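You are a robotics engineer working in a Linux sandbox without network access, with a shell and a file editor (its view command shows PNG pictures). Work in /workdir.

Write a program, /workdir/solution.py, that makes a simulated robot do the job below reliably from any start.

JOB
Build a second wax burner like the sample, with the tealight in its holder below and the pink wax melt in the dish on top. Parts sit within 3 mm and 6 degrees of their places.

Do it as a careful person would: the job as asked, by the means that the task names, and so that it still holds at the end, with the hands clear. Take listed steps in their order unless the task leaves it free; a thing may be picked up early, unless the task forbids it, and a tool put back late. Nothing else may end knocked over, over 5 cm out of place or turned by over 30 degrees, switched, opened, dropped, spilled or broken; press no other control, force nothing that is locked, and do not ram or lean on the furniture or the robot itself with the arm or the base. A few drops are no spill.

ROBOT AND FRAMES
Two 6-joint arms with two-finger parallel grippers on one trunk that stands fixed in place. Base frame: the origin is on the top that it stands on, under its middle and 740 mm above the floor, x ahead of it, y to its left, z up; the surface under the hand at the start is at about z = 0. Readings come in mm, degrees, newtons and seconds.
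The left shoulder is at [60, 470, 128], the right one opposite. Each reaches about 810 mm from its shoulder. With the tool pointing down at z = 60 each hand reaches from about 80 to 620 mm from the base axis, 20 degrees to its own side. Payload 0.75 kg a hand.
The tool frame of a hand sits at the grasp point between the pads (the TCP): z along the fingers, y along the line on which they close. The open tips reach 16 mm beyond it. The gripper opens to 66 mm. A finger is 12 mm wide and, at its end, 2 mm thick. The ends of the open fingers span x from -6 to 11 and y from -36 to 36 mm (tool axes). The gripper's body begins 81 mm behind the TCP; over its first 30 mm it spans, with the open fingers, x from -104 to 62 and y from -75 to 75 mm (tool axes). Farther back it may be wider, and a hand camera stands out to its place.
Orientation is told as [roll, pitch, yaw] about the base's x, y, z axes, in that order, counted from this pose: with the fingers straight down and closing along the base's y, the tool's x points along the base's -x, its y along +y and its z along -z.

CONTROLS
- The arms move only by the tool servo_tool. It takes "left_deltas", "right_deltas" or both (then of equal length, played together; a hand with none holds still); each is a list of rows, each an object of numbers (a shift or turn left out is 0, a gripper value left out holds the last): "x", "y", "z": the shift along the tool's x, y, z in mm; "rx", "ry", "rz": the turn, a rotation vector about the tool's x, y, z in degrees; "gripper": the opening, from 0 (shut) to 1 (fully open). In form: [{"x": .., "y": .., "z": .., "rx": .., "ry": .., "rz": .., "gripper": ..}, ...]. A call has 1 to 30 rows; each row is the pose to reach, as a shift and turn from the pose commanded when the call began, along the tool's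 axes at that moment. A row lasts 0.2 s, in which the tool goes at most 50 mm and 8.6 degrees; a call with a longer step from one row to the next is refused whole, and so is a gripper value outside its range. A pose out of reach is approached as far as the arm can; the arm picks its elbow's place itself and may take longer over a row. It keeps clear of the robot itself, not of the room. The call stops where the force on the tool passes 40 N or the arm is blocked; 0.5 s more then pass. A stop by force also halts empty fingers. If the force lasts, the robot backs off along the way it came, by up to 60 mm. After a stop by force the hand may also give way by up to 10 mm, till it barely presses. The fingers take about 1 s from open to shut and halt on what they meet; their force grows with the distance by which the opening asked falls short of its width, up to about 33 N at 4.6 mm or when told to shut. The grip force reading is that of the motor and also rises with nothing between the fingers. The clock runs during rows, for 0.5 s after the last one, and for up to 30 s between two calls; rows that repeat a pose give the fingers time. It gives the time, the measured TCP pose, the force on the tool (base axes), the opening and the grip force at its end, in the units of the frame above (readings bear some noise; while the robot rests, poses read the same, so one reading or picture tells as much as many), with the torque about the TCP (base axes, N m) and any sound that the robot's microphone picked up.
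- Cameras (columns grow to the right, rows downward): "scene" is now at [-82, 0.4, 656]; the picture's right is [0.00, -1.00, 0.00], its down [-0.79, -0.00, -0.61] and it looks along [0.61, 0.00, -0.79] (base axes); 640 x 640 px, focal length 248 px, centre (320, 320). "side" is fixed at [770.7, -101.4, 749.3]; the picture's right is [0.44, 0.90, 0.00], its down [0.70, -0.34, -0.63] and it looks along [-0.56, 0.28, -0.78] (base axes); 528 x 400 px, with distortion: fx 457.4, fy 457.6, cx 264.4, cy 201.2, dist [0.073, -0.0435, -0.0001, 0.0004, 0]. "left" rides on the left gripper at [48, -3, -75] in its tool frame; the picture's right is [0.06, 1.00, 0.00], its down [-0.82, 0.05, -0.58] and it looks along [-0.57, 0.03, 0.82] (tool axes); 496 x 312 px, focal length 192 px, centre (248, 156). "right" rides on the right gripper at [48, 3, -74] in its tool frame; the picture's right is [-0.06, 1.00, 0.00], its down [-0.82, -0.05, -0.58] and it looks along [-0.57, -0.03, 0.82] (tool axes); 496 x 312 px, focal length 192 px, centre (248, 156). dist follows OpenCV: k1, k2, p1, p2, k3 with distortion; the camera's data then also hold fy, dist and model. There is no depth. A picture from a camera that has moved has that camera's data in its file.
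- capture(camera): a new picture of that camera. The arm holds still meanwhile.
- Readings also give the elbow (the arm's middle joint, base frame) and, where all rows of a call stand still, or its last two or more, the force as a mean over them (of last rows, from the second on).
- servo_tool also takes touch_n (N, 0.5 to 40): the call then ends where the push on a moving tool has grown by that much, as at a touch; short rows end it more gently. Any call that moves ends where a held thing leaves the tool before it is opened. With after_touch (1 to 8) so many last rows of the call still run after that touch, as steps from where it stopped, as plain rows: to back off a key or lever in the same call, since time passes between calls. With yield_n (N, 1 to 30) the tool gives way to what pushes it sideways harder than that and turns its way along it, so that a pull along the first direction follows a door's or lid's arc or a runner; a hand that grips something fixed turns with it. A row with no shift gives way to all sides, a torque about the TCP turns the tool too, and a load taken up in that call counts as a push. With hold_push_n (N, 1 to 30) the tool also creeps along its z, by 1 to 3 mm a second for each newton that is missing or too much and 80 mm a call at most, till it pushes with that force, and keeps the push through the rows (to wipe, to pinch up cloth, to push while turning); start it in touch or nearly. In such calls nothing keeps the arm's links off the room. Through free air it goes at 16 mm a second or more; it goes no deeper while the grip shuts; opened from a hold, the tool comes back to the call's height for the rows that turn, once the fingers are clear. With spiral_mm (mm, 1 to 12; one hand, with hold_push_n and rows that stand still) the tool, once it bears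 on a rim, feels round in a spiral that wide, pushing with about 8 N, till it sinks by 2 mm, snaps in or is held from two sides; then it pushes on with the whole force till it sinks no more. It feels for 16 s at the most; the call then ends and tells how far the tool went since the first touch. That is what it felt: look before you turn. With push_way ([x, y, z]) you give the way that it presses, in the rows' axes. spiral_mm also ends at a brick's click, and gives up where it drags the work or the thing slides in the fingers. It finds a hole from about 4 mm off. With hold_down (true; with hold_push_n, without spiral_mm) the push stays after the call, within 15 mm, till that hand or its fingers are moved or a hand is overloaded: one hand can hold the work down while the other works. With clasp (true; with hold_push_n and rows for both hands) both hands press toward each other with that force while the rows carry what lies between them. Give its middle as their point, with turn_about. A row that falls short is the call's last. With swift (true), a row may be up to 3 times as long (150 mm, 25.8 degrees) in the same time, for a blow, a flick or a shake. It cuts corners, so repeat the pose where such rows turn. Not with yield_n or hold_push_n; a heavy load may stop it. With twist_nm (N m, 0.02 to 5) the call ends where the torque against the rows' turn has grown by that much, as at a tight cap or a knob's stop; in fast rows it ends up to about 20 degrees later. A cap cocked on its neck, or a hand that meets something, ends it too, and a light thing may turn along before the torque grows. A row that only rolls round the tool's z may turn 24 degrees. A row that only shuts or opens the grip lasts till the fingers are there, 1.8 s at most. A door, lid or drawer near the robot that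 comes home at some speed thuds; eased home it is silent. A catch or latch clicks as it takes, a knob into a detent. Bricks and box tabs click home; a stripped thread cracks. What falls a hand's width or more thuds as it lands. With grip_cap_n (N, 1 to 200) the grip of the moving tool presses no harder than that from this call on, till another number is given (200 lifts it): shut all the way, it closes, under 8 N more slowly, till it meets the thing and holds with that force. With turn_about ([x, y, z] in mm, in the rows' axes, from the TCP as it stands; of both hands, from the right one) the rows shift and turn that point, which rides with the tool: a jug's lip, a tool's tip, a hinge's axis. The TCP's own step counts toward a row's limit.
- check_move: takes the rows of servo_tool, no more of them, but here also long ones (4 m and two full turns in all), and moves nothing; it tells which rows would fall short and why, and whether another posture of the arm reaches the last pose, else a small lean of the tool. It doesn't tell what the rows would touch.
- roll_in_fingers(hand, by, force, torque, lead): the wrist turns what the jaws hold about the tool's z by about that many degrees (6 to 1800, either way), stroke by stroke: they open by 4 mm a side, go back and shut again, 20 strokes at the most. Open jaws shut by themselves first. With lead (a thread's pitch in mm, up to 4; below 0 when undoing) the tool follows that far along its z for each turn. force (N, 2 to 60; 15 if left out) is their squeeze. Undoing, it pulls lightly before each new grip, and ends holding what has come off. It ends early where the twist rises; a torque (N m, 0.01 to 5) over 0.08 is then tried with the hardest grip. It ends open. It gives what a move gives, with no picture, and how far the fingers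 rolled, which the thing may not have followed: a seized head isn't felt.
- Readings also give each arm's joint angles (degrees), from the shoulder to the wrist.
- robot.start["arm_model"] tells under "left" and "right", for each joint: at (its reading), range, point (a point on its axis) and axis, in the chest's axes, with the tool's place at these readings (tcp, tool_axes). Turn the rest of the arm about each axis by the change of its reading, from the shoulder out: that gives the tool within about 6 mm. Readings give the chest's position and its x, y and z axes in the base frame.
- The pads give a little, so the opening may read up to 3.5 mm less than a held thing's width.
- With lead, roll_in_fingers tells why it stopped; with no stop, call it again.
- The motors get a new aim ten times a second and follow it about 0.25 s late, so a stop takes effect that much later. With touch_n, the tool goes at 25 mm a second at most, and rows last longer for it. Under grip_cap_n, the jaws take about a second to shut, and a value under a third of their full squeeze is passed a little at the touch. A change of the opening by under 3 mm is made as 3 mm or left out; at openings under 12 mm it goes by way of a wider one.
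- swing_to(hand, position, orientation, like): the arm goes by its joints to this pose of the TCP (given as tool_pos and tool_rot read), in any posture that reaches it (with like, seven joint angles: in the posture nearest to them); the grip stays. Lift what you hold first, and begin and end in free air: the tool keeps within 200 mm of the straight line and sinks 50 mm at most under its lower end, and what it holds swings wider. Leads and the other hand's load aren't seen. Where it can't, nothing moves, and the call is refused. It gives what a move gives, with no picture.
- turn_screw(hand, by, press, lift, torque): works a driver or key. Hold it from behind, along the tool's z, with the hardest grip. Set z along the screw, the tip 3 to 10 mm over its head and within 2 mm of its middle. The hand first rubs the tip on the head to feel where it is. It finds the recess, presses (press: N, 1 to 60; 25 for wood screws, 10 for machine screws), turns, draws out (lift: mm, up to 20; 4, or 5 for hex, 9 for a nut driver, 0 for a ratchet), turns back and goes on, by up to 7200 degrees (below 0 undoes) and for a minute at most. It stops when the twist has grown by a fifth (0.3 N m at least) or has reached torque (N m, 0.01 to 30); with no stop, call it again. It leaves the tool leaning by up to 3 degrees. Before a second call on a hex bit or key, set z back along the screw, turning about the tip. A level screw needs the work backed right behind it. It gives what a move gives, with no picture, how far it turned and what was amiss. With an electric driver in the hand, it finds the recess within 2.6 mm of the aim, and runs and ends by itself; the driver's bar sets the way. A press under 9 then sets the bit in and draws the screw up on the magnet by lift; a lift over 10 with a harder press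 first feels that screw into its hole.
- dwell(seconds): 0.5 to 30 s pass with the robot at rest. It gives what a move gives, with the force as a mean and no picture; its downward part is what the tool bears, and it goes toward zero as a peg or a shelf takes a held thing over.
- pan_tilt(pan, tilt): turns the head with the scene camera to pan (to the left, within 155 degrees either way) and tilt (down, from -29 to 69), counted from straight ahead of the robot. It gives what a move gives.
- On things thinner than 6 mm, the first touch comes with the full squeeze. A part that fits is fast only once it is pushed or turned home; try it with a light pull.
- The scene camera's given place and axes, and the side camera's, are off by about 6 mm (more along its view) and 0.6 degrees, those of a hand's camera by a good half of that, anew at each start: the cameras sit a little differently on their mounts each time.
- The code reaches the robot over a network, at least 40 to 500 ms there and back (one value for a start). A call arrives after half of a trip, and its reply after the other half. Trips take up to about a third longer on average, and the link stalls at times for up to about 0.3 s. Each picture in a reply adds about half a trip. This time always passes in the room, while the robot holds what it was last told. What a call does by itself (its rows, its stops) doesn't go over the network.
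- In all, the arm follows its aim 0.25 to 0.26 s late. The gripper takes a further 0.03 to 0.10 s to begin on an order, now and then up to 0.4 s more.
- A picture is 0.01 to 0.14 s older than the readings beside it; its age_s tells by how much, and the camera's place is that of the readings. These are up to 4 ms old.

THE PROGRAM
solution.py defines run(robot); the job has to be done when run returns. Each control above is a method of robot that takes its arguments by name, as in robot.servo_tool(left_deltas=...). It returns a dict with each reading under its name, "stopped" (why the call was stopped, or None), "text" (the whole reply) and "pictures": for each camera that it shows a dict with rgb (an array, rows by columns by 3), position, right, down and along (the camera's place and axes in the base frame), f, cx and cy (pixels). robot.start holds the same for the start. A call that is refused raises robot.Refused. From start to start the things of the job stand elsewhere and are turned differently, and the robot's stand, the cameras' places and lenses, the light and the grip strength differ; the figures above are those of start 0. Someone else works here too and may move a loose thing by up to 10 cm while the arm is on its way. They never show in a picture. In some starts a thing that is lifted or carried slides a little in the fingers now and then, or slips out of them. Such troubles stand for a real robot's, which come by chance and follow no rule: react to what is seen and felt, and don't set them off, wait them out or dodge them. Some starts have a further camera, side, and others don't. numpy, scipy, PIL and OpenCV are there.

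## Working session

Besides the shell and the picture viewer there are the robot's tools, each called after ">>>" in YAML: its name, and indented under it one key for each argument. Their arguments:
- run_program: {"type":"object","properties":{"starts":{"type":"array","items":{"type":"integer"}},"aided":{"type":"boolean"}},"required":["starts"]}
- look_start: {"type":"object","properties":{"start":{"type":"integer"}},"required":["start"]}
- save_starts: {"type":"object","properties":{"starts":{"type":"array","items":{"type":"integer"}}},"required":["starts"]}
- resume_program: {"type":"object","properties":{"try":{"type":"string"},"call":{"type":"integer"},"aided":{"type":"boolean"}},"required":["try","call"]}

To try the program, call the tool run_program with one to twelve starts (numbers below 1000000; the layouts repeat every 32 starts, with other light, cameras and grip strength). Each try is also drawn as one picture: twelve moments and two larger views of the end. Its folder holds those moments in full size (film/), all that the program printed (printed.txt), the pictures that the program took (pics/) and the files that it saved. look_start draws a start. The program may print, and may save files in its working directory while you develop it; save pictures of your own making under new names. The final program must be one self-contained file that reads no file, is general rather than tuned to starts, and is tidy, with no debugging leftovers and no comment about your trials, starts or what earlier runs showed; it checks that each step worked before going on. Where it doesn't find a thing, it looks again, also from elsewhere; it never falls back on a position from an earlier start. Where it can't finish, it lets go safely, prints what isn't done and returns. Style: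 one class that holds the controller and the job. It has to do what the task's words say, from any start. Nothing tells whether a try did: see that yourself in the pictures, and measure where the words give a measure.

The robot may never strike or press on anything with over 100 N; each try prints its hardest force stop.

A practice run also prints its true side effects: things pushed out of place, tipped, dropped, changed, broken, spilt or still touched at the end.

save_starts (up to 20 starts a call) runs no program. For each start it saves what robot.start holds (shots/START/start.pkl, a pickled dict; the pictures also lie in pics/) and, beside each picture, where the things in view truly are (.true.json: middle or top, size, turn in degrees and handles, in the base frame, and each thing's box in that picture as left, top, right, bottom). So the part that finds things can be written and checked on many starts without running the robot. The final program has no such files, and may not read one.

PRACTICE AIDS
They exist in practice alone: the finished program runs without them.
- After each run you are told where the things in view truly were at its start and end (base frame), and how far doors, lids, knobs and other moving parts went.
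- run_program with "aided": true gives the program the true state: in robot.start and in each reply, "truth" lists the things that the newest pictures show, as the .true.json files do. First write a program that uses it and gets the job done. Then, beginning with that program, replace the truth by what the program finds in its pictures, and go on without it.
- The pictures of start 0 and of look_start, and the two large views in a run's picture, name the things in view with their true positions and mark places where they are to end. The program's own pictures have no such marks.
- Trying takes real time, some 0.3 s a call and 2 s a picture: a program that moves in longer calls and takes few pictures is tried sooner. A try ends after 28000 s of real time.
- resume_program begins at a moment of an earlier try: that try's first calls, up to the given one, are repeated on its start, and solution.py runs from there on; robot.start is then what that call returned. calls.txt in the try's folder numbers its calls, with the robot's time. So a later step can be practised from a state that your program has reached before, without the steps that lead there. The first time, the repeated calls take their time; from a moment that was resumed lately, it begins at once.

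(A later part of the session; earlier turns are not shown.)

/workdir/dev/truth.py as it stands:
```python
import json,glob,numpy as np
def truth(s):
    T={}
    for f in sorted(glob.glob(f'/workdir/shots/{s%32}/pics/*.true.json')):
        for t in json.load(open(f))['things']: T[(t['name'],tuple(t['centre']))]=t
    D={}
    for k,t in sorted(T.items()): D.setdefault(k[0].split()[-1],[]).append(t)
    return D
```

```bash
cd /workdir; sed -n 1,330p src/e_job.py
```

```text
    # ------------------------------------------------------------ seeing

    def picture(self, camera):
        return self.robot.capture(camera=camera)['pictures'][camera]

    def scenery(self, arm=None):
        """The bodies whose edges are fitted, and those that only hide things."""
        known = [part for part in (self.base, *self.parts) if part.pose is not None
                 and (not part.held or arm is not None and part is arm.load)]
        return ([self.board, *self.sample[:4], *(part for part in known if part.sighted)],
                [*self.sample[4:], *(part for part in known if not part.sighted)])

    def survey(self):
        """Finds the board with the head camera and makes its frame the working frame."""
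        for arm in self.arms:
            self.follow(arm, self.sweep(arm, [arm.joints, self.lifted(arm, arm.joints, 260)]), OPEN)
            self.park(arm)
        for pan in (None, 0, 30, -30):
            if pan is not None:
                self.robot.pan_tilt(pan=pan, tilt=55)
            picture = self.picture('scene')
            boards = board_guesses(make_view(picture, camera_pose(picture), np.eye(4), None))
            views = [self.head_view(picture, inverse(board)) for board in boards]
            view = max(views, key=lambda view: view.hits, default=None)
            if views and view.hits > max(200, 0.5 * view.samples):
                midway = frame(eye_of(view) / 2)
                level = aligned(camera_pose(picture) @ inverse(view.tool) @ midway, UP) @ inverse(midway)
                self.room, self.overview = inverse(raised(level, -level[2, 3])), view
                for arm in self.arms:
                    arm.root = self.room @ arm.root
                for part in sorted(self.parts, key=lambda part: -part.shape.radius):
                    if part.pose is None:
                        self.search(view, part, thorough=False)
                return
        raise RuntimeError('the kit board was not found')

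    def head_view(self, picture, room):
        doubt = np.diag(np.square([12, 12, 10, 0.8, 0.8, 1.2]))
        view = make_view(picture, room @ camera_pose(picture), np.eye(4), doubt)
        return fit(view, *self.scenery())[0]

    def calibrate(self, arm):
        """Before an arm's first task: finds where its camera sits from the outline of the
        fingers, and its readings' error from above the board, where many edges show."""
        outward = (self.base.pose[:3, 3] - shoulder_of(arm)) * [1, 1, 0]
        yaw = np.degrees(np.arctan2(outward[1], outward[0]))
        spot = shoulder_of(arm) * [1, 1, 0] + unit(outward) * min(length(outward), 440) + UP * 190
        self.travel(arm, frame(spot, (0, 0, yaw)) @ DOWN, OPEN)
        steps = [mount_error(self.robot.start['pictures'][arm.name], arm.mount,
                             self.robot.start[arm.name + '_width'])]
        for width in (40, OPEN):
            self.grip(arm, width)
            steps.append(mount_error(self.picture(arm.name), arm.mount, arm.width))
        arm.mount, arm.calibrated = nudge(arm.mount, np.median(steps, 0)), True
        self.look(arm)

    def look(self, arm):
        """Takes a picture with the hand and corrects the hand's pose and the parts' by it."""
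        read, jacobian = chain(arm, arm.joints)
        since = gap(chain(arm, arm.seen_at)[0], read)
        kept = np.ones(len(ERROR_SPREAD))
        kept[-6:] = np.exp(-(length(since[:3]) + 3 * length(since[3:]) + 5) / 120)
        fresh = ERROR_SPREAD ** 2 * (1 - kept ** 2 + 0.003 * (1 - kept[-1]))
        arm.error, arm.seen_at = arm.error * kept, arm.joints
        arm.error_doubt = arm.error_doubt * np.outer(kept, kept) + np.diag(fresh)
        mapping = error_map(read, jacobian)
        doubt = mapping @ arm.error_doubt @ mapping.T
        bodies, screens = self.scenery(arm)
        if arm.load is not None:
            arm.load.pose = arm.load.grasp
        start = make_view(self.picture(arm.name), tool_at(arm), arm.mount, doubt, arm.width)
        view, fitted = best_fit(start, bodies, screens)
        if view.hits > max(25, 0.3 * view.samples):
            gain = arm.error_doubt @ mapping.T @ np.linalg.inv(doubt)
            arm.error = arm.error + gain @ (gap(read, view.tool) - mapping @ arm.error)
            arm.error_doubt = arm.error_doubt - gain @ (doubt - view.doubt) @ gain.T
        view.tool = tool_at(arm)
        for body, found in zip(bodies, fitted):
            body.match, body.seen = found.match, found.seen
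        whole = self.shows([body for body in bodies if body.built])
        for body, found in zip(bodies, fitted):
            if body.spread is not None and (whole if body.built else self.shows([body])):
                body.pose = rested(body.shape, found.pose) if body.spread is LEANING else found.pose
                body.swell = found.swell
        return view

    @staticmethod
    def shows(bodies, share=0.55):
        """Whether the last picture showed these bodies where they are thought to be."""
        seen = sum(body.seen for body in bodies)
        return seen >= 20 and sum(body.seen * body.match for body in bodies) > share * seen

    # Each of the next three yields poses to try for a part, with their doubt and a bias.

    def likely_poses(self, view, part):
        """In its seat, where it was, or, for a leg, in any empty hole."""
        if view.width is None:
            return
        if part.host is not None and part.host.built:
            yield self.seat_of(part), IN_SEAT * (2 if part.shape is MELT else 1), 0.04
            yield self.seat_of(part), LET_GO, -0.02
        if part.pose is not None and part.sighted:
            yield part.pose, LET_GO, -0.03
        if part.shape is LEG:
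            legs = [leg for leg in self.parts if leg.shape is LEG]
            taken = [leg.pose for leg in legs if leg is not part and leg.pose is not None]
            for hole in (*map(frame, LEGS_AT), *map(self.seat_of, legs)):
                if all(length((hole - pose)[:3, 3]) > 10 for pose in taken):
                    yield hole, IN_SEAT, 0

    def resting_poses(self, view, part):
        """Flat on the table or the board, or leaning over the board's edge."""
        eye, form = eye_of(view), part.shape
        foot = form.tubes[0][1]
        for point, turn in product(self.patches(view, part), range(0, form.pitch or 1, 30)):
            def on_ray(height):
                return eye + (point - eye) * (height - eye[2]) / (point[2] - eye[2])

            beyond, outward = board_edge(point)
            for level in [0] * int(beyond > foot - 12) + [BOARD_TOP] * int(beyond < 10):
                yield frame(on_ray(level + form.height) - UP * form.height, UP * turn), ROUGH, 0
            if -12 < beyond < foot + 10 and view.width is not None:
                for lean in np.radians([13, 21, 29]):
                    axis = UP * np.cos(lean) + outward * np.sin(lean)
                    top = on_ray(foot * np.sin(lean) + form.height * axis[2])
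                    pose = aligned(frame(top - axis * form.height, UP * turn), axis)
                    yield pose, ROUGH + LEANING, -0.01

    def fallen_poses(self, view, part):
        """On top of other things, tilted, or on its side."""
        form, eye, cloud = part.shape, eye_of(view), self.obstacles([part])
        if form is LEG:
            ways = [way for way in rods(view, self.others(part)) if self.unchecked(view, part, way[0])]
        else:
            tilts = (15, 35) if form is RING else (20, 40, 65, 90)
            turns = [frame(), *(tipped(*way) for way in product(tilts, range(0, 360, 45)))]
            spins = [frame(turn=UP * spin) for spin in range(0, form.pitch or 1, 40)]
            points = self.patches(view, part)[:3] if view.width is not None and part.host else []
            ways = [(point, turn @ spin) for point, turn, spin in product(points, turns, spins)]
        for point, turn in ways:
            level = tilt_of(turn) < 1 or form is LEG and abs(tilt_of(turn) - 90) < 1
            spread = ROUGH + (IN_SEAT if level else 2 * LET_GO)
            yield come_to_rest(form, turn, eye, point, cloud), spread, -0.02 if level else -0.08

    def patches(self, view, part):
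        points = [] if part.shape is LEG else blobs(view, part.shape, 5)
        return [point for point in points if self.unchecked(view, part, point)]

    @staticmethod
    def unchecked(view, part, point):
        """Whether a place may hold the part: the head does not offer one that a hand found empty."""
        return view.width is not None or all(length((point - spot)[:2]) > 25 for spot in part.not_at)

    def others(self, part):
        """The bodies that may hide a part or be mistaken for it."""
        return [body for body in sum(self.scenery(), [])
                if body is not part and not (part is self.base and body.built)]

    def search(self, view, part, thorough=True):
        """Looks for a part anywhere in a view. Returns whether it was found."""
        others, near = self.others(part), view.width is not None
        best, best_score = None, 0.65 if near else 0.5
        samples = len(outline(part.shape, np.full(3, 200)))
        steady = copy(view)
        steady.doubt = np.zeros((6, 6))
        for poses in (self.likely_poses, self.resting_poses, self.fallen_poses)[:2 + thorough]:
            for pose, spread, score in poses(view, part):
                found = fit(steady, [thing(part.name, part.shape, pose, spread)], others)[1][0]
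                grounded = poses == self.resting_poses
                if any(self.overlap(found, other) for other in (others if grounded else self.sample)):
                    continue
                if grounded and (tilt_of(found.pose) > 7) == (spread is ROUGH):
                    continue
                score += (0.65 * found.match * min(1, found.seen / (0.55 * samples))
                          + 0.35 * colour_share(view, found, others))
                if grounded:
                    score -= 0.03 * near * misfit(part.shape, found.pose)
                elif score > best_score and poses == self.fallen_poses:
                    score -= 0.04 * unrest(part.shape, found.pose, self.obstacles([part]))
                if score > best_score:
                    best, best_score = found, score
            if best_score > (0.96 if part.shape is LEG else 0.85):
                break
        if best is not None:
            part.pose, part.sighted, part.match, part.seen = best.pose, near, best.match, best.seen
            self.classify(part)
        return best is not None

    @staticmethod
    def overlap(body, other):
        """Whether a body lies within the outline of another one that stands on the ground."""
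        apart = length((body.pose - other.pose)[:2, 3])
        return other.shape.radius > 0 and apart < body.shape.radius + other.shape.radius - 8

    def classify(self, part):
        """Notes whether a part is in its seat, on the ground, or on something else."""
        form = part.shape
        if part is self.base:
            part.pose = rested(form, self.snapped(part, part.source, part.pose))
            for other in self.built():
                other.pose, other.sighted = self.seat_of(other), part.sighted
            return
        miss = gap(self.snapped(part, part.pose, self.seat_of(part)), part.pose)
        part.built = (part.host.built and length(miss[:2]) < (8 if form is MELT else 2.5)
                      and abs(miss[2]) < max(2.5, 0.35 * part.depth) and length(miss[3:]) < 5)
        resting = rested(form, part.pose)
        level = tilt_of(resting) < 1 or abs(tilt_of(resting) - 90) < 1
        if part.built:
            part.pose = raised(aligned(part.pose, UP), -miss[2])
            part.spread = UPRIGHT if form is LEG else SEATED
        elif abs((resting - part.pose)[2, 3]) < 3.5 and (level or misfit(form, resting) < 8):
            part.pose, part.spread = resting, AT_REST if level else LEANING
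        else:
            part.spread = IN_SEAT if tilt_of(part.pose) < 1.5 else LET_GO

    def lose(self, part):
        part.source, part.pose, part.sighted = part.pose, None, False
        if part is self.base:
            for other in self.built():
                other.pose = None
        else:
            part.built = False

    def confirm(self, view, part, enough=0.7):
        """Makes sure that a part is where it was thought to be, else finds it in the view."""
        if part.sighted and self.shows([part], enough) or self.search(view, part):
            return
        if not part.sighted:
            part.not_at.append(middle_of(part.shape, part.pose))
        self.lose(part)
        raise RuntimeError(f'the {part.name} is not where it was')

    def audit(self, view):
        """Finds anew what was built in but does not show in its place."""
        if not self.base.sighted:
            return
        if self.base.seen > 60 and not self.shows([self.base, *self.built()], 0.4):
            self.lose(self.base)
            if not self.search(view, self.base):
                raise RuntimeError('the base is not where it was')
        for part in self.built():
            if part.seen > 60 and part.match < 0.35:
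                self.confirm(view, part)

    def built(self):
        return [part for part in self.parts if part.built]

    def inspect(self, point, distance):
        """Points an empty hand at a place from some distance. Returns its view, or None."""
        cloud, best = self.obstacles(), (np.inf, None, None)
        for arm, lean in product(self.arms, (0, 15, 30, 45, 58)):
            hold = tipped(-lean, 0) @ DOWN @ frame((0, 0, -distance))
            cost, tool = self.best_turn(arm, frame(point), hold, 30, [OPEN], cloud, 0)
            cost += 0.5 * lean + 15 * arm.parked
            if cost < best[0] and arm.load is None:
                best = cost, arm, tool
        _, arm, tool = best
        if arm is None:
            return None
        if not arm.calibrated:
            self.calibrate(arm)
        self.travel(arm, tool, OPEN)
        return self.look(arm)

    def sight(self, part):
        """Has a close look at a part that only the head has seen, and at its neighbours."""
        point = middle_of(part.shape, part.pose)
        view = self.inspect(point, 70 + 1.5 * max(part.shape.radius, 28)) or self.inspect(point, 190)
        if view is None:
            part.not_at.append(point)
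            self.lose(part)
            raise RuntimeError(f'no hand can look at the {part.name}')
        for other in sorted(self.parts, key=lambda other: -other.shape.radius):
            if other is not part and other.pose is not None and not (other.sighted or other.built):
                if length(other.pose[:3, 3] - point) < 130:
                    self.search(view, other, thorough=False)
        self.confirm(view, part)

    def find(self, part):
        """Looks for a missing part where it was last, with the head, then from many places."""
        last = np.zeros(3) if part.source is None else part.source[:3, 3] * [1, 1, 0]
        if part.source is not None and part is not self.base:
            view = self.inspect(last, 200)
            if view is not None and self.search(view, part):
                return
        self.clear_view()
        for pan, tilt in ((0, 55), (35, 62), (-35, 62)):
            self.robot.pan_tilt(pan=pan, tilt=tilt)
            if self.search(self.head_view(self.picture('scene'), self.room), part):
                return
        places = ground_grid((-420, -130), (700, 400), 130.0, 0.0).reshape(-1, 3)
        for place in places[np.argsort(length(places - last))]:
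            view = self.inspect(place, 200)
            if view is not None and self.search(view, part):
                return
        part.steps = MOST_STEPS
        raise RuntimeError(f'the {part.name} was not found')

    # ------------------------------------------------------------ planning

    @staticmethod
    def holds(part, toppled):
        """Ways to hold a part: a cost, the hand's lean and the tool's pose in the part's frame.
        What has toppled is taken aslant, nearer to the fingertips, so that it can be set upright."""
        leans = (42, 52, 62, -42, -52) if toppled else (0, 12, -12, 22, -22, 32, 42, 52)
        for lean, (rank, tips) in product(leans, enumerate(part.tips)):
            tool = tipped(-lean, 0) @ DOWN @ frame(-PAD - 3 * toppled * UP)
            tool = raised(tool, tips - carry(tool, FINGER[:2])[:, 2].min())
            cost = 12 * rank + (0 if toppled else 0.6 * abs(lean) + max(lean - 32, 0))
            if part.shape is RING:
                wall = frame(turn=(0, 0, 30)) @ frame((RING.radius - part.span / 2, 0, 0))
                for side in (90, -90):
                    yield cost, lean, wall @ frame(turn=(0, 0, side)) @ tool
            else:
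                yield cost, lean, tool

    @staticmethod
    def openings(part):
        """The openings that the fingers pass as they take a part, the widest first."""
        return np.linspace(min(OPEN, part.span + 20), part.span, 3)

    @staticmethod
    def best_turn(arm, pose, hold, pitch, widths, cloud, rise):
        """The cost and the tool's pose for a hold on something at pose, at the best of its turns.
        The hand must be able to come to it, to work its fingers there and to rise from it."""
        outward = unit((pose[:3, 3] - shoulder_of(arm)) * [1, 1, 0])
        tools = [pose @ frame(turn=(0, 0, turn)) @ hold for turn in range(0, 360, pitch or 15)]
        best = np.inf, None
        for tool in sorted(tools, key=lambda tool: tool[:3, 0] @ outward):
            if 0.07 * angle_between(-tool[:3, 0] * [1, 1, 0], outward) > best[0]:
```

```bash
cd /workdir; sed -n 330,645p src/e_job.py
```

```text
            if 0.07 * angle_between(-tool[:3, 0] * [1, 1, 0], outward) > best[0]:
                break
            corners = hand_corners(tool, widths[0])
            ground = (corners[:, 2] - ground_under(corners, 2)).min()
            if ground < 1.2 or not within_reach(arm, tool):
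                continue
            near = cloud[cloud[:, 2] > corners[:, 2].min() - 2]
            ways = [tool, backed(tool, 20), backed(tool, 45), raised(tool, rise)]
            room = min(hand_clearance(way, widths[0], near) for way in ways)
            cost = 2.5 * max(14 - room, 0) + 6 * max(5 - ground, 0) + 60 * max(0.8 + tool[2, 2], 0)
            if room > 1 and cost < best[0] and all(hand_clearance(tool, w, near) > 0.5 for w in widths[1:]):
                joints = solve(arm, tool)
                if joints is not None:
                    cost += max(strain(arm, solve(arm, way, joints)) for way in (tool, *ways[2:]))
                    if cost < best[0]:
                        best = cost, tool
        return best

    @staticmethod
    def seat_of(part):
        return aligned(part.host.pose, UP) @ part.seat

    @staticmethod
    def entry(part, hold, spot):
        """How deep a held part has to go down, and how much of that it has to fall because
        the fingertips have no room."""
        if spot is not None:
            return part.depth if part.shape is LEG else 3, 0
        tips = carry(hold, np.vstack([finger_outline(part.span, side)[:2] for side in (-1, 1)]))
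        return part.depth, float(np.clip(part.depth - tips[:, 2].min() - part.dip, 0, part.depth))

    def delivery(self, arm, part, hold, spot, cloud):
        """The cost and the tool's pose for letting a part go in its seat, or at a spot."""
        depth, fall = self.entry(part, hold, spot)
        goal = raised(self.seat_of(part), fall) if spot is None else spot
        return self.best_turn(arm, goal, hold, part.shape.pitch, [part.span + 8], cloud,
                              depth - fall + 15)

    def plan(self, part, start, spot=None):
        """The cheapest way for one arm to take a part from start to its seat (or to spot)."""
        cloud, best = self.obstacles([part]), Record(cost=np.inf, spot=spot)
        beside = self.obstacles([part, part.host if spot is None else None])
        toppled = tilt_of(start) > 50
        starts = [start]
        if part.shape is LEG and toppled:
            starts.append(start @ frame(UP * LEG.height, (0, 180, 0)))
        for (cost, lean, hold), arm, start in product(self.holds(part, toppled), self.arms, starts):
            cost += part.fuss * abs(lean) * (spot is None) + 15 * part.failed.count((arm.name, lean))
            if cost < best.cost:
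                extra, tool = self.best_turn(arm, start, hold, part.shape.pitch, self.openings(part),
                                             cloud, part.depth + 20)
                cost += extra
            if cost < best.cost:
                cost += self.delivery(arm, part, hold, spot, beside)[0]
            if cost < best.cost:
                vars(best).update(cost=cost, arm=arm, tool=tool, lean=lean, start=start)
        return best

    def free_spots(self, part, first):
        """Bare, flat places with room all round, where arm first and the one nearest to the
        base reach with ease. Only the table between the board and the robot is trusted."""
        cloud, radius = self.obstacles([part]), max(part.shape.radius, 15)
        spots = ground_grid((-340, -260), (600, 540), 20.0, 0.0).reshape(-1, 3)
        spots[:, 2] = ground_under(spots)
        spots = spots[(np.abs(spots[:, 1]) < BOARD_HALF[1])
                      | (spots[:, 1] * (self.room[1, 3] - spots[:, 1]) > 0)]
        cost = 0.3 * length(spots - self.base.pose[:3, 3])
        for arm in (first, self.nearest_arm(self.base)):
            cost += np.maximum(np.abs(length((spots - shoulder_of(arm))[:, :2]) - 350) - 100, 0)
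        margin = np.where(cloud[:, 2] > BOARD_TOP + 1, 30, 10) + np.clip(cloud[:, 2] / 2 - 15, 0, 60)
        taken = []
        for spot in spots[np.argsort(cost)]:
            if ((length((cloud - spot)[:, :2]) - margin).min() > radius
                    and all(length(spot - other) > 45 for other in taken)
                    and (spot[2] > 0 or bare(self.overview, spot, radius + 25))):
                taken.append(spot)
                yield frame(spot)
                if len(taken) == 8:
                    return

    def nearest_arm(self, part):
        return min(self.arms, key=lambda arm: length(shoulder_of(arm) - part.pose[:3, 3]))

    def choose(self, part):
        """The plan for a part's next move: to its seat, or to a spot where a better hold or
        the other arm can take it. Its cost is infinite where there is none."""
        direct = self.plan(part, part.pose)
        if direct.cost > (55 if part.shape is not LEG else 150):
            for spot in self.free_spots(part, self.nearest_arm(part)):
                first = self.plan(part, part.pose, spot)
                if first.cost < direct.cost - 10 and self.plan(part, spot).cost < direct.cost - 20:
                    return first
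        return direct

    # ------------------------------------------------------------ handling

    @staticmethod
    def snapped(part, pose, goal):
        """The goal, turned about its axis to be nearest to pose as far as the part allows."""
        turn, pitch = gap(goal, aligned(pose, goal[:3, 2]))[3:] @ goal[:3, 2], part.shape.pitch
        return goal @ frame(turn=(0, 0, pitch * round(turn / pitch) if pitch else turn))

    def pick(self, plan, part):
        """Takes a part and lifts it clear."""
        arm, part.pose, part.hold = plan.arm, plan.start, (plan.arm.name, plan.lean)

        def aim(distance):
            turned = self.snapped(part, plan.start, part.pose)
            return backed(turned @ inverse(plan.start) @ plan.tool, distance)

        above, opening = self.overhang(part), self.openings(part)[0]
        self.travel(arm, aim(above + 22), opening)
        try:
            for distance in (above, 0, 0):
                self.confirm(self.look(arm), part)
                moved = gap(plan.tool, aim(0))
                if length(moved[:3]) > 10 or length(moved[3:]) > 10 or part.built:
                    raise RuntimeError(f'the {part.name} lies otherwise than was thought')
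                if length(gap(tool_at(arm), aim(distance))[:3]) > 1.8:
                    self.settle(arm, aim(distance), 1.3)
            self.grip(arm, 0, part.squeeze)
            if not -5 < arm.width - part.span < 2.5:
                part.failed.append(part.hold)
                self.grip(arm, opening)
                raise RuntimeError(f'the fingers missed the {part.name}')
        except RuntimeError:
            self.line(arm, backed(plan.tool, above + 22))
            raise
        tool = tool_at(arm)
        centred = gap(tool, aim(0))[:3] @ tool[:3, 1] * tool[:3, 1]
        part.source, part.goal = part.pose, plan.spot
        part.pose = part.grasp = inverse(tool) @ frame(-centred) @ part.pose
        part.held, part.spread, arm.load = True, IN_HAND, part
        self.line(arm, raised(tool, part.depth + 20), 6, free=False)
        self.check_load(arm)

    @staticmethod
    def overhang(part):
        """How far the hand has to draw back for its tips to be clear of a part."""
        return part.shape.height - part.tips[0] + 10

    def feel_load(self, arm):
        """Notices by the opening where a load has left the fingers."""
        part = arm.load
        if part is not None and arm.width < part.span - 7:
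            part.pose, part.held, arm.load = tool_at(arm) @ part.pose, False, None
            self.lose(part)
            self.withdraw(arm, 30)
            raise RuntimeError(f'the {part.name} slipped out of the fingers')

    def check_load(self, arm):
        """Looks at what the hand holds, and finds it anew if it has slid in the fingers."""
        part = arm.load
        view = self.look(arm)
        if part.match < 0.7 or length((part.pose - part.grasp)[:3, 3]) > 2:
            steady, guess = copy(view), copy(part)
            steady.doubt, guess.spread = np.zeros((6, 6)), SLID
            for turn in (0, 18, -18):
                guess.pose = frame(PAD, (0, turn, 0)) @ frame(-PAD) @ part.pose
                found = fit(steady, [guess])[1][0]
                if found.seen >= 20 and found.match > part.match + (0.15 if turn else 0.05):
                    part.pose, part.grasp, part.match = found.pose, found.pose, found.match
        self.audit(view)

    def ready(self, part):
        return all(other.built for other in (part.host, *part.after))

    def put(self, arm):
        """Brings the load to its seat, else to a free spot, else back; sets it down, lets go."""
        part = arm.load
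        goals = [part.goal] * (part.goal is not None or self.ready(part))
        for spot in chained(goals, [] if part.shape is LEG else self.free_spots(part, arm)):
            cloud = self.obstacles([part.host if spot is None else None])
            tool = self.delivery(arm, part, inverse(part.pose), spot, cloud)[1]
            if tool is not None:
                break
        else:
            spot, tool = part.source, part.source @ inverse(part.pose)

        def goal():
            return self.seat_of(part) if spot is None else spot

        def aim(height, aside):
            turned = self.snapped(part, tool_at(arm) @ part.pose, goal())
            return frame(aside + UP * height) @ turned @ inverse(part.pose)

        def offset():
            return (tool_at(arm) @ part.pose - goal())[:3, 3]

        def line_up(height, aside):
            for _ in range(4):
                self.settle(arm, aim(height, aside), 1.0, part.pose[:3, 3])
                self.check_load(arm)
                if length((offset() - aside)[:2]) < (1.1 if spot is None else 3):
                    break

        depth, fall = self.entry(part, inverse(part.pose), spot)
        self.travel(arm, raised(tool, depth - fall + 15))
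        self.check_load(arm)
        ahead = unit(-tool[:3, 0] * [1, 1, 0])
        for aside in np.outer((0, 0, 1.8, -1.8, 0, 3.5, -3.5), ahead):
            line_up(depth + 4, aside)
            depth, fall = self.entry(part, inverse(part.pose), spot)
            self.line(arm, aim(fall if fall else -2, aside), 3, free=False)
            self.check_load(arm)
            if spot is not None or offset()[2] < fall + 0.55 * (depth - fall):
                break
            self.line(arm, raised(tool_at(arm), depth + 6 - offset()[2]), 5, free=False)
        else:
            part.failed.append(part.hold)
            part.goal = next(self.free_spots(part, arm), part.source)
            raise RuntimeError(f'the {part.name} does not go in')
        if spot is None and part.shape is MELT and length(offset()[:2]) > 1.1:
            line_up(fall, aside)
        self.release(arm, self.snapped(part, tool_at(arm) @ part.pose, goal()), fall)
        self.judge(arm, part)

    def release(self, arm, expected, fall):
        """Opens the fingers and draws back."""
        part = arm.load
        part.pose, part.held, part.spread, arm.load = expected, False, LET_GO, None
        self.grip(arm, min(OPEN, arm.width + 5 if fall else part.span + 8))
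        self.line(arm, raised(tool_at(arm), 10), 5, free=False)
        self.withdraw(arm, self.overhang(part) + 10)

    def withdraw(self, arm, distance):
        """Draws the hand back, and up till the fingers have room to open wide."""
        tool, cloud = backed(tool_at(arm), distance), self.obstacles()
        self.line(arm, tool)
        for rise in range(0, 80, 10):
            if hand_clearance(raised(tool, rise), OPEN, cloud) > 6:
                if rise:
                    self.line(arm, raised(tool, rise))
                self.grip(arm, OPEN)
                return

    def judge(self, arm, part):
        """Looks at how a part has come to lie, and notes whether it is in its seat."""
        view = self.look(arm)
        self.confirm(view, part, enough=1)
        self.audit(view)

    # ------------------------------------------------------------ the order of work

    def locate(self, part):
        """Takes a step toward knowing where a part is. Returns False if none is needed."""
        if part.sighted:
            return False
        part.steps += 1
        if part.pose is None:
            self.find(part)
        else:
            self.sight(part)
        return True

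    def advance(self):
        """Takes the next step of the work. Returns False where none is left."""
        if not self.base.sighted:
            return self.base.steps < MOST_STEPS and self.locate(self.base)
        for arm in self.arms:
            if arm.load is not None:
                arm.load.steps += 1
                if arm.load.steps > MOST_STEPS:
                    arm.load.goal = arm.load.source
                if arm.load.steps > MOST_STEPS + 3:
                    return False
                self.put(arm)
                return True
        due = [part for part in self.parts
               if not part.built and part.steps < MOST_STEPS and self.ready(part)]
        for part in due:
            if self.locate(part):
                return True
            plan = self.choose(part)
            if plan.cost < np.inf:
                part.steps += 1
                if plan.arm.calibrated:
                    self.pick(plan, part)
                else:
                    self.calibrate(plan.arm)
                return True
        return False

    def let_go(self, arm):
        """Lowers what a hand still holds till it touches down, and opens the fingers."""
        tool = tool_at(arm)
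        down = tool[:3, :3].T @ -UP * (tool[2, 3] + 10)
        rows = [dict(zip('xyz', (down * share).tolist())) for share in np.linspace(0, 1, 31)[1:]]
        self.take_readings(self.robot.servo_tool(**{arm.name + '_deltas': rows}, touch_n=8))
        arm.order = arm.joints
        self.release(arm, tool_at(arm) @ arm.load.pose, 0)

    def attempt(self, step, *arguments):
        """Takes a step and returns what it does. Trouble is reported, and gives None."""
        try:
            return step(*arguments)
        except (RuntimeError, np.linalg.LinAlgError, self.robot.Refused) as trouble:
            print(f'Trouble: {trouble}')
            return None

    def run(self):
        self.attempt(self.survey)
        for _ in range(MOST_STEPS * len(self.parts)):
            if self.overview is None or self.attempt(self.advance) is False:
                break
        for arm in self.arms:
            if arm.load is not None:
                self.attempt(self.let_go, arm)
            if not arm.parked:
                self.attempt(self.park, arm)
        missing = [part.name for part in self.parts if not part.built]
        print('Not done: ' + ', '.join(missing) if missing else 'The burner is built.')


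def run(robot):
    BurnerBuilder(robot).run()
```

```bash
cd /workdir; cat dev/harness.py dev/pl.py dev/v2.py dev/l.sh dev/lib.py dev/m.py dev/ed.py dev/x1.py dev/show.py
```

```text
import pickle, time, traceback, sys, builtins
np.set_printoptions(precision=1,suppress=True,linewidth=220)
_LOG=[]; _NOTES=[]
def print(*a):
    s=' '.join(str(x) for x in a); _LOG.append(s)
    if s.startswith(('Trouble','Not','The burner','Traceback')): _NOTES.append(f'[{_R[0].n}]'+s.replace('Trouble: ',''))
_R=[None]
def _p6(T):
    z=T[:3,2]; return f'{T[:3,3]} ax({np.degrees(np.arcsin(np.clip(z[0],-1,1))):.1f},{np.degrees(np.arcsin(np.clip(z[1],-1,1))):.1f}) yaw {np.degrees(np.arctan2(T[1,0],T[0,0])):.1f}'
class _Rob:
    def __init__(s,r): s.r=r; s.start=r.start; s.Refused=r.Refused; s.n=0; s.last=r.start; s.log=[]; s.truth=None; _R[0]=s; s.first=r.start.get('truth')
    def __getattr__(s,k):
        def f(**a):
            try: o=getattr(s.r,k)(**a)
            finally: s.n+=1
            if k!='capture': s.last=o
            else: s.truth=o.get('truth')
            if o.get('stopped') or 'heard' in o.get('text','') or 'sound' in o.get('text',''): print('   !!',s.n,o.get('stopped'),[l for l in o['text'].split('\n') if 'heard' in l or 'sound' in l])
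            s.log.append((k,a,{x:y for x,y in o.items() if x!='pictures'}))
            return o
        return f
_TN={'holder':'tealight holder','tealight':'white tealight','leg':'brass leg','ring':'burner ring','dish':'melt dish','melt':'pink wax melt','base':'burner base'}
class Dev(BurnerBuilder):
    def __init__(s,robot):
        s.dump=[]; s.cur=None; s.K=None; super().__init__(_Rob(robot))
    def tr(s,name,near=None):
        T=s.robot.truth
        if not T: return None
        for t in T:
            if t['name']=='teal kit board': s.K=inverse(frame((*t['centre'][:2],0),(0,0,t['yaw'])))
        if s.K is None: return None
        c=[(carry(s.K,t['centre']),t.get('tilt')) for t in T if t['name']==_TN[name.split()[0]]]
        return min(c,key=lambda x:length(x[0]-near) if near is not None else 0) if c else None
    def picture(s,c):
        s.pic=super().picture(c); return s.pic
    def look(s,arm,*a,**k):
        t0=tool_at(arm); before=[copy(b) for b in s.scenery(arm)[0]]
        v=super().look(arm,*a,**k); B,S=s.scenery(arm)
        who=sys._getframe(1).f_code.co_name
        e=gap(chain(arm,arm.joints)[0],v.tool)
        print(f'  [{s.robot.n}] look {arm.name} {who} tool {v.tool[:3,3]} w {arm.width} corr {gap(t0,v.tool)} err {e} hits {v.hits}/{v.samples}', ' '.join(f'{b.name}:{b.match:.2f}/{b.seen}' for b in B if b.seen>15 and b.name not in('sample','board','rack')))
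        c=s.cur
        if c is not None and c.pose is not None and c.host is not None and c.host.pose is not None and not c.host.held and (not c.held or c is arm.load):
            P=pose_in(v,c); mid=carry(P,(0,0,{'tealight':11.5}.get(c.name,c.shape.height/2))); t=s.tr(c.name,mid); b=s.tr('base')
            print(f'        {c.name}', 'held '+_p6(DOWN@c.pose) if c.held else '', 'at',_p6(P),'seat miss',gap(s.snapped(c,P,s.seat_of(c)),P),'' if t is None else f'TRUE-est {t[0]-mid} tilt {t[1]}'+(f' base {b[0]-carry(s.base.pose,(0,0,9))}' if b else ''))
        im=overlay(v,B,S); cv2.putText(im,f'{s.robot.n} {who}',(4,610),0,.8,(0,255,255),2); cv2.imwrite(f'L{s.robot.n:03d}.jpg',im,[1,85])
        w=copy(v); w.rgb=None; w.tints=None; w.masked=None
        s.dump.append((s.robot.n,arm.name,who,w,t0,[(b.name,b.pose,b.spread,b.held,b.built) for b in before],[(b.name,b.pose,b.spread,b.held,b.built) for b in B]))
        return v
    def search(s,v,p,*a,**k):
        r=super().search(v,p,*a,**k); t=s.tr(p.name,p.pose[:3,3] if r else None)
        print('  search',p.name,r,_p6(p.pose) if r else '',f'{p.match:.2f}/{p.seen}','' if t is None else f'TRUE {t[0]} tilt {t[1]}'); return r
    def survey(s):
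        super().survey(); print('kit',_p6(inverse(s.room)))
    def calibrate(s,arm):
        print('== calibrate',arm.name,s.robot.n); super().calibrate(arm); print('  mount',arm.name,arm.mount[:3,3])
    def choose(s,p):
        t=time.time(); pl=super().choose(p)
        print(f'  plan {p.name}',pl.cost<np.inf and f'{pl.arm.name} cost {pl.cost:.0f} q {solve(pl.arm,pl.tool)} lean {pl.lean}','spot',None if pl.spot is None else pl.spot[:3,3],f'{time.time()-t:.1f}s'); return pl
    def head(s,what,p):
        s.cur=p; print(f'== {p.name} {what}',s.robot.n,s.robot.last['time'])
    def pick(s,plan,p): s.head('pick',p); super().pick(plan,p)
    def put(s,arm): s.head('put',arm.load); super().put(arm)
    def sight(s,p): s.head('sight',p); super().sight(p)
    def find(s,p): s.head('find',p); super().find(p)
    def judge(s,arm,p,*a,**k):
        r=super().judge(arm,p,*a,**k); print('  judged',p.name,'built' if p.built else 'loose'); return r
    def follow(s,arm,path,*a,**k):
        try: super().follow(arm,path,*a,**k)
        finally:
            if VERBOSE: print(f'  [{s.robot.n}] {sys._getframe(1).f_code.co_name}<{sys._getframe(2).f_code.co_name} n={len(path)} miss',gap(tool_at(arm,path[-1]),tool_at(arm)),'F',np.array(s.robot.last[arm.name+'_ft_force']),'w',arm.width)
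    def grip(s,arm,w,*a,**k):
        super().grip(arm,w,*a,**k); print(f'  [{s.robot.n}] grip {w:.0f} -> {arm.width} force',s.robot.last[arm.name+'_grip_force'])
    def advance(s):
        if s.robot.n>MAXCALLS: raise KeyboardInterrupt('too long')
        return super().advance()
VERBOSE=True; MAXCALLS=520
def run(robot):
    d=Dev(robot); t=time.process_time()
    try: d.run()
    except BaseException: print(traceback.format_exc())
    print('calls',d.robot.n,'time',d.robot.last['time'],'cpu',round(time.process_time()-t))
    open('log.txt','w').write('\n'.join(_LOG)+'\n')
    pickle.dump((d.dump,d.robot.log,d.room),open('dump.pkl','wb'))
    builtins.print((' | '.join(_NOTES))[-700:],_LOG[-1])
from lib import *
from truth import truth
def setup(s):
    st=pickle.load(open(f'/workdir/shots/{s}/start.pkl','rb')); b=BurnerBuilder(Fake(st))
    T=truth(s); bd=(T.get('board') or T['base'])[0]; K=frame((*bd['centre'][:2],0),(0,0,bd['yaw']))@frame((0,0 if 'board' in T else -38,0))
    b.room=inverse(K)
    for a in b.arms: a.root=b.room@a.root
    b.overview=b.head_view(st['pictures']['scene'],b.room)
    for p in b.parts:
        if p.name in('holder','tealight','dish','melt'):
            t=T.get(p.name,[None])[0]
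            if t is None: continue
            c=carry(b.room,t['centre']); out=board_edge(c)[1]; a=np.radians(t['tilt']); ax=UP*np.cos(a)+out*np.sin(a)
            p.pose=aligned(frame(c-ax*t['size'][2]/2),ax); p.sighted=True; p.tilt=t['tilt']
    return b
def desc(pl): return 'None' if pl.cost==np.inf else f"{pl.arm.name[0]}{pl.cost:.0f}/{pl.lean}"
def one(s):
    b=setup(s); out=[]; t=time.time()
    for p in b.parts:
        if p.pose is None: out.append(p.name+' ?'); p.pose=b.seat_of(p); continue
        txt=p.name[:3]+(f'^{p.tilt}' if getattr(p,'tilt',0) else '')
        for k in range(3):
            pl=b.choose(p); spot=pl.spot; txt+=' '+desc(pl)
            if spot is None or pl.cost==np.inf: break
            txt+=f'>{spot[0,3]:.0f},{spot[1,3]:.0f}'; p.pose=spot
        p.pose=b.seat_of(p); p.built=True; out.append(txt)
    return f'{s} '+' | '.join(out)+f' {time.time()-t:.0f}s'
if __name__=='__main__':
    from multiprocessing import Pool
    for r in Pool(2).imap(one,[int(a) for a in sys.argv[1:]] or range(32)): print(r,flush=True)
import sys,pickle,time; sys.path[:0]=['.','dev']
exec(open('dev/main.py').read()+open('dev/show.py').read())
from mont import mont
from truth import truth
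np.set_printoptions(precision=1,suppress=True,linewidth=200)
class Fake:
    Refused=KeyError
    def __init__(s,st): s.start=st
    def capture(s,camera): return s.start
    def pan_tilt(s,**k): pass
class B(BurnerBuilder):
    def follow(s,*a,**k): pass
    def park(s,a): pass
    def head_view(s,p,r):
        v=super().head_view(p,r); s.vs.append(v); return v
def make(s):
    st=pickle.load(open(f'shots/{s}/start.pkl','rb')); b=B(Fake(st)); b.vs=[]; return b
if __name__=='__main__':
  for s in range(32):
    b=make(s); t=time.time()
    try: b.survey()
    except RuntimeError as e: print(s,e,[(v.hits,v.samples) for v in b.vs[:4]]); continue
    T=truth(s); K=inverse(b.room); bd=(T.get('board') or T['base'])[0]; KT=frame((*bd['centre'][:2],0),(0,0,bd['yaw']))@frame((0,0 if 'board' in T else -38,0))
    out=[]
    for p in b.parts:
        if p.name in('holder','tealight','dish','melt'):
            if p.pose is None: out.append(p.name+' NONE')
            elif p.name in T: out.append(f"{p.name} {length((carry(p.pose,(0,0,p.shape.height/2))-carry(inverse(KT),T[p.name][0]['centre']))[:2]):.0f}")
    print(s,gap(KT,K)[[0,1,5]],sorted([int(v.hits) for v in b.vs])[::-1],out,round(time.time()-t,1))
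#!/bin/bash
# l.sh run from to [pattern to drop]
d=$(ls -d /workdir/runs/$1 2>/dev/null || ls -d /workdir/runs/$1*|head -1)
awk -v a=$2 -v b=$3 '{ if (match($0,/^ +\[[0-9]+\]/)) {s=substr($0,RSTART,RLENGTH); gsub(/[^0-9]/,"",s); n=s+0} if(n>=a&&n<=b) print }' $d/log.txt | grep -vE "${4:-^zzz}" | sed -E 's/ err \[[^]]*\]//; s/ seat miss \[[^]]*\]//; s/ yaw [-0-9.]+//g; s/ +/ /g; s/\[ /[/g; s/ \]/]/g; s/-0\. /0 /g; s/ 0\. / 0 /g; s/line<//; s/pass_over<//' | cut -c1-${W:-200}
import sys,pickle,glob,json,time; sys.path[:0]=['/workdir','/workdir/dev']
exec(open('/workdir/dev/main.py').read()+open('/workdir/dev/show.py').read())
from mont import mont
np.set_printoptions(precision=2,suppress=True,linewidth=220)
FORM=dict(board=BOARD,rack=shape(),base=BASE,holder=HOLDER,tealight=TEALIGHT,leg=LEG,ring=RING,dish=DISH,melt=MELT)
class Fake:
    Refused=KeyError
    def __init__(s,st): s.start=st
JOB=BurnerBuilder(Fake(pickle.load(open('/workdir/shots/0/start.pkl','rb'))))
def rundir(r): return sorted(glob.glob(f'/workdir/runs/{r}*'))[0]
def picfiles(r):
    d=rundir(r); fs=[f for f in sorted(glob.glob(d+'/pics/*.png'),key=lambda f:int(f.split('/')[-1].split('_')[0])) if '/000_' not in f]
    ns=[int(l.split()[0]) for l in open(d+'/calls.txt') if 'capture' in l]
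    return dict(zip(ns,fs))
def looks(r,after=True):
    out={}; PF=picfiles(r)
    for n,h,who,w,t0,b0,b1 in pickle.load(open(rundir(r)+'/dump.pkl','rb'))[0]:
        if w.rgb is None: w.rgb=cv2.imread(PF[n])[...,::-1]
        v=make_view(dict(rgb=w.rgb,f=w.f,cx=w.centre[0]+.5,cy=w.centre[1]+.5),w.tool if after else t0,w.mount,np.diag(np.square([1.5,1.5,1.5,.4,.4,.4])),w.width)
        B=[];k=0
        for name,pose,spread,held,*bl in (b1 if after else b0):
            if name=='sample': B.append(copy(JOB.sample[k])); k+=1; continue
            b=thing(name,FORM[name.split()[0]],pose,spread); b.held=held; b.built=bool(bl and bl[0]); B.append(b)
        v.who=who; v.hand=h; out[n]=(v,B)
    return out
def named(B,n): return [b for b in B if b.name==n][0]
def zoom(v,B,b,half=60,sc=5,draw=True):
    im=overlay(v,B if draw else B[:1],JOB.sample[4:],sc); c=project(v,carry(pose_in(v,b),(0,0,b.shape.height*.7)))[0]
    im=cv2.copyMakeBorder(im,*[half*sc]*4,0); x,y=(c*sc).astype(int); return im[max(y,0):max(y,0)+2*half*sc,max(x,0):max(x,0)+2*half*sc]
# usage: m.py run n1 n2 ... [-c x,y,w,h] [-r] [-k cols] [-w width]  -> pics/z.png
import sys,glob,cv2; sys.path.insert(0,'/workdir')
from mont import mont
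a=sys.argv[1:]; o={}
for k in ('-c','-k','-w'):
    if k in a: i=a.index(k); o[k]=a[i+1]; del a[i:i+2]
raw='-r' in a
if raw: a.remove('-r')
ims=[];lab=[]
for n in a:
    if not n.isdigit() or len(ims)==0 and 'd' not in o: o['d']=sorted(glob.glob(f'/workdir/runs/{n}*'))[0]; continue
    d=o['d']; n=int(n)
    if raw:
        f=[x for x in glob.glob(f'{d}/pics/{n:03d}_*.png')][0]; im=cv2.resize(cv2.imread(f),None,fx=2,fy=2,interpolation=cv2.INTER_CUBIC)
    else: im=cv2.imread(f'{d}/L{n:03d}.jpg')
    if '-c' in o: x,y,w,h=[2*int(v) for v in o['-c'].split(',')]; im=im[y:y+h,x:x+w]
    ims.append(im); lab.append(n)
mont(ims,'/workdir/pics/z.png',int(o.get('-k',3)),int(o.get('-w',520)),lab)
def sub(f,*pairs):
    p='/workdir/'+f; s=open(p).read()
    for a,b in zip(pairs[::2],pairs[1::2]):
        assert s.count(a)==1,(s.count(a),a)
        s=s.replace(a,b)
    open(p,'w').write(s)
def between(f,a,b,new):
    p='/workdir/'+f; s=open(p).read(); assert s.count(a)==1,(s.count(a),a); i=s.index(a); j=s.index(b,i+1) if b else len(s)
    open(p,'w').write(s[:i]+new+s[j:])

def run(robot):
    d=Dev(robot); d.survey()
    rng=np.random.default_rng(int(abs(robot.start['right_tool_pos'][0]*10+robot.start['left_tool_pos'][1]*10)))
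    for p in d.parts[:2]: p.steps=99
    frac=[rng.uniform(0,.3),rng.uniform(.3,.7),rng.uniform(.7,1)]; rng.shuffle(frac)
    try:
      for leg,f in zip(d.parts[2:5],frac):
        plan=d.choose(leg)
        if not plan.arm.calibrated: d.calibrate(plan.arm); plan=d.choose(leg)
        d.pick(plan,leg); arm=plan.arm
        tool=d.delivery(arm,leg,inverse(leg.pose),None,d.obstacles([d.base]))[1]
        t0=tool_at(arm); d.line(arm,nudge(t0,f*gap(t0,raised(tool,27))))
        at=(tool_at(arm)@leg.pose)[:3,3]
        arm.load=None; leg.held=False; leg.pose=None; leg.sighted=False
        d.grip(arm,26); d.robot.dwell(seconds=2)
        d.line(arm,raised(tool_at(arm),50),width=OPEN); d.look(arm)
        v=d.inspect(at*[1,1,0],200)
        T=[(carry(d.K,t['centre']).round(),t['tilt'],t['yaw']) for t in d.robot.truth if t['name']=='brass leg'] if d.tr('base') else None
        print('Trouble: drop',round(f,2),at,[(c.tolist(),t) for c,t,y in T if t>3 or abs(c[0]-112)>2])
        for c,t,y in T:
            if t>10: d.inspect(c*[1,1,0],130)
      d.clear_view(); d.picture('scene')
    except BaseException: print(traceback.format_exc())
    open('log.txt','w').write('\n'.join(_LOG)+'\n')
    pickle.dump((d.dump,d.robot.log,d.room),open('dump.pkl','wb'))
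    builtins.print((' | '.join(_NOTES))[-700:])
def overlay(view, bodies, screens=(), sc=2):
    im=cv2.resize(np.clip(view.rgb,0,255).astype(np.uint8)[...,::-1],None,fx=sc,fy=sc,interpolation=cv2.INTER_CUBIC)
    rows,owners=visible_edges(view,bodies,screens)
    if len(rows):
        px,n,_=edge_motion(view,bodies,rows,owners); off,st=edge_candidates(view,px,n,rows[:,9:12],3)
        met=(st*(np.abs(off)<1.1)).max(1)>0.1
        for u,m in zip(px,met):
            x,y=np.round((u+0.5)*sc-0.5).astype(int); im[max(y-(sc>2),0):y+1,max(x-(sc>2),0):x+1]=(0,255,0) if m else (0,0,255)
            if sc<=2: im[y,min(x+1,im.shape[1]-1)]=(0,255,0) if m else (0,0,255)
    return im
```

```bash
cd /workdir/dev; time python3 pl.py
```

```text
0 hol l1/0 | tea l23/22 | leg l12/0 | leg l13/0 | leg l3/0 | rin l4/0 | dis l22/22 | mel r8/12>-180,260 l1/0 3s
1 hol l2/0 | tea r8/12>-180,240 l1/0 | leg l13/0 | leg l13/0 | leg l3/0 | rin l4/0 | dis l22/22 | mel r8/12>-180,240 l1/0 4s
2 hol l0/0 | tea^15 r51/42 | leg l13/0 | leg l12/0 | leg l2/0 | rin l9/0 | dis^18 r4/0>-140,240 l7/0 | mel^23 r6/0>-140,240 l0/0 3s
3 hol l1/0 | tea l42/32 | leg l13/0 | leg l13/0 | leg l3/0 | rin l4/0 | dis l15/12 | mel^30 l50/32>-60,180 l1/0 3s
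4 hol l1/0 | tea^19 l50/32 | leg l12/0 | leg l13/0 | leg l3/0 | rin l5/0 | dis^12 l46/32 | mel l2/0 2s
5 hol l0/0 | tea^17 r14/-12>-240,240 l0/0 | leg l12/0 | leg l12/0 | leg l2/0 | rin l3/0 | dis^18 l10/0 | mel^22 l40/32>-60,180 l1/0 4s
6 hol l18/22 | tea l16/12 | leg l13/0 | leg l12/0 | leg l2/0 | rin l9/0 | dis l45/32 | mel r8/12>-140,260 l1/0 4s
7 hol l3/0 | tea l4/0 | leg r20/-12 | leg l21/0 | leg r2/0 | rin l5/0 | dis l9/0 | mel l7/0 3s
8 hol l2/0 | tea^16 l8/0 | leg l13/0 | leg l13/0 | leg l2/0 | rin l4/0 | dis^14 r28/32>-200,260 l8/0 | mel r0/0>-200,260 l0/0 2s
9 hol^15 l40/32 | tea l2/0 | leg l12/0 | leg l13/0 | leg l2/0 | rin l5/0 | dis l13/0 | mel^25 r8/0>-200,240 l1/0 3s
10 hol l4/0 | tea l31/32 | leg l13/0 | leg l13/0 | leg l3/0 | rin l6/0 | dis l33/32 | mel r15/22>-180,260 l1/0 3s
11 hol l8/-12 | tea r10/12>-220,260 l0/0 | leg l13/0 | leg l13/0 | leg l2/0 | rin l4/0 | dis l30/22 | mel l51/12 3s
12 hol l1/0 | tea^18 r7/0>-160,260 l1/0 | leg l12/0 | leg l13/0 | leg l3/0 | rin l7/0 | dis l32/32 | mel l1/0 3s
13 hol l6/0 | tea l17/22 | leg l13/0 | leg l12/0 | leg l2/0 | rin l9/0 | dis r3/0>-120,260 l7/0 | mel r16/22>-120,260 l0/0 3s
14 hol^17 r17/22>-200,260 l0/0 | tea l4/0 | leg l13/0 | leg l13/0 | leg l2/0 | rin l4/0 | dis l31/32 | mel l12/0 3s
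15 hol l31/32 | tea^27 r17/-12>-180,260 l1/0 | leg l12/0 | leg l13/0 | leg l3/0 | rin l4/0 | dis l8/0 | mel r11/12>-180,260 l1/0 5s
16 hol l13/-12 | tea l47/32 | leg l12/0 | leg l12/0 | leg l2/0 | rin l5/0 | dis l22/22 | mel r17/22>-200,260 l1/0 3s
17 hol l8/12 | tea l16/22 | leg l12/0 | leg l12/0 | leg l2/0 | rin l9/0 | dis^23 r4/0>-140,260 l7/0 | mel r10/12>-140,260 l0/0 4s
18 hol l16/22 | tea l7/12 | leg l13/0 | leg l12/0 | leg l2/0 | rin l9/0 | dis^13 r1/0>-160,260 l7/0 | mel l0/0 3s
19 hol l37/0 | tea l1/0 | leg l14/0 | leg l10/0 | leg l1/0 | rin l4/0 | dis l9/0 | mel l1/0 3s
20 hol^16 l2/0 | tea^30 l58/42 | leg l12/0 | leg l13/0 | leg l2/0 | rin l5/0 | dis l14/12 | mel r9/12>-200,240 l1/0 8s
21 hol^16 l42/32 | tea^16 l5/0 | leg l12/0 | leg l12/0 | leg l2/0 | rin l5/0 | dis^18 r2/0>-160,240 l7/0 | mel r4/0>-160,240 l0/0 3s
22 hol^15 r42/32 | tea l8/12 | leg l13/0 | leg l12/0 | leg l2/0 | rin l9/0 | dis l28/22 | mel r9/12>-140,260 l0/0 3s
23 hol r3/0>-200,240 l1/0 | tea l1/0 | leg l13/0 | leg l13/0 | leg l3/0 | rin l4/0 | dis^16 l40/32 | mel r1/0>-200,240 l1/0 3s
24 hol l0/0 | tea l34/32 | leg l12/0 | leg l12/0 | leg l2/0 | rin l9/0 | dis^19 r3/0>-140,260 l7/0 | mel r1/0>-140,260 l0/0 3s
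25 hol l11/-12 | tea^23 l45/32 | leg l13/0 | leg l12/0 | leg l2/0 | rin l3/0 | dis l16/12 | mel r14/22>-220,240 l0/0 3s
26 hol l1/0 | tea l10/12 | leg l12/0 | leg l13/0 | leg l2/0 | rin l5/0 | dis l16/12 | mel r4/0>-180,220 l0/0 3s
27 hol l2/0 | tea None | leg r10/0 | leg r21/0 | leg r2/0 | rin l5/0 | dis l9/0 | mel l1/0 15s
28 hol^15 l50/32 | tea l9/12 | leg l13/0 | leg l13/0 | leg l2/0 | rin l4/0 | dis l19/12 | mel l53/12 3s
29 hol l49/32 | tea^16 r51/42 | leg l13/0 | leg l12/0 | leg l2/0 | rin l9/0 | dis l19/12 | mel^21 r7/0>-140,240 l0/0 3s
30 hol l3/0 | tea l7/0 | leg r15/0 | leg r22/12 | leg r2/0 | rin l5/0 | dis l10/0 | mel l1/0 3s
31 hol^18 r24/22>-200,260 l1/0 | tea l4/0 | leg l13/0 | leg l13/0 | leg l3/0 | rin l4/0 | dis^23 r3/0>-200,260 l8/0 | mel l20/22>-200,260 l1/0 4s
real	1m4.800s
user	2m7.325s
sys	0m0.363s
```

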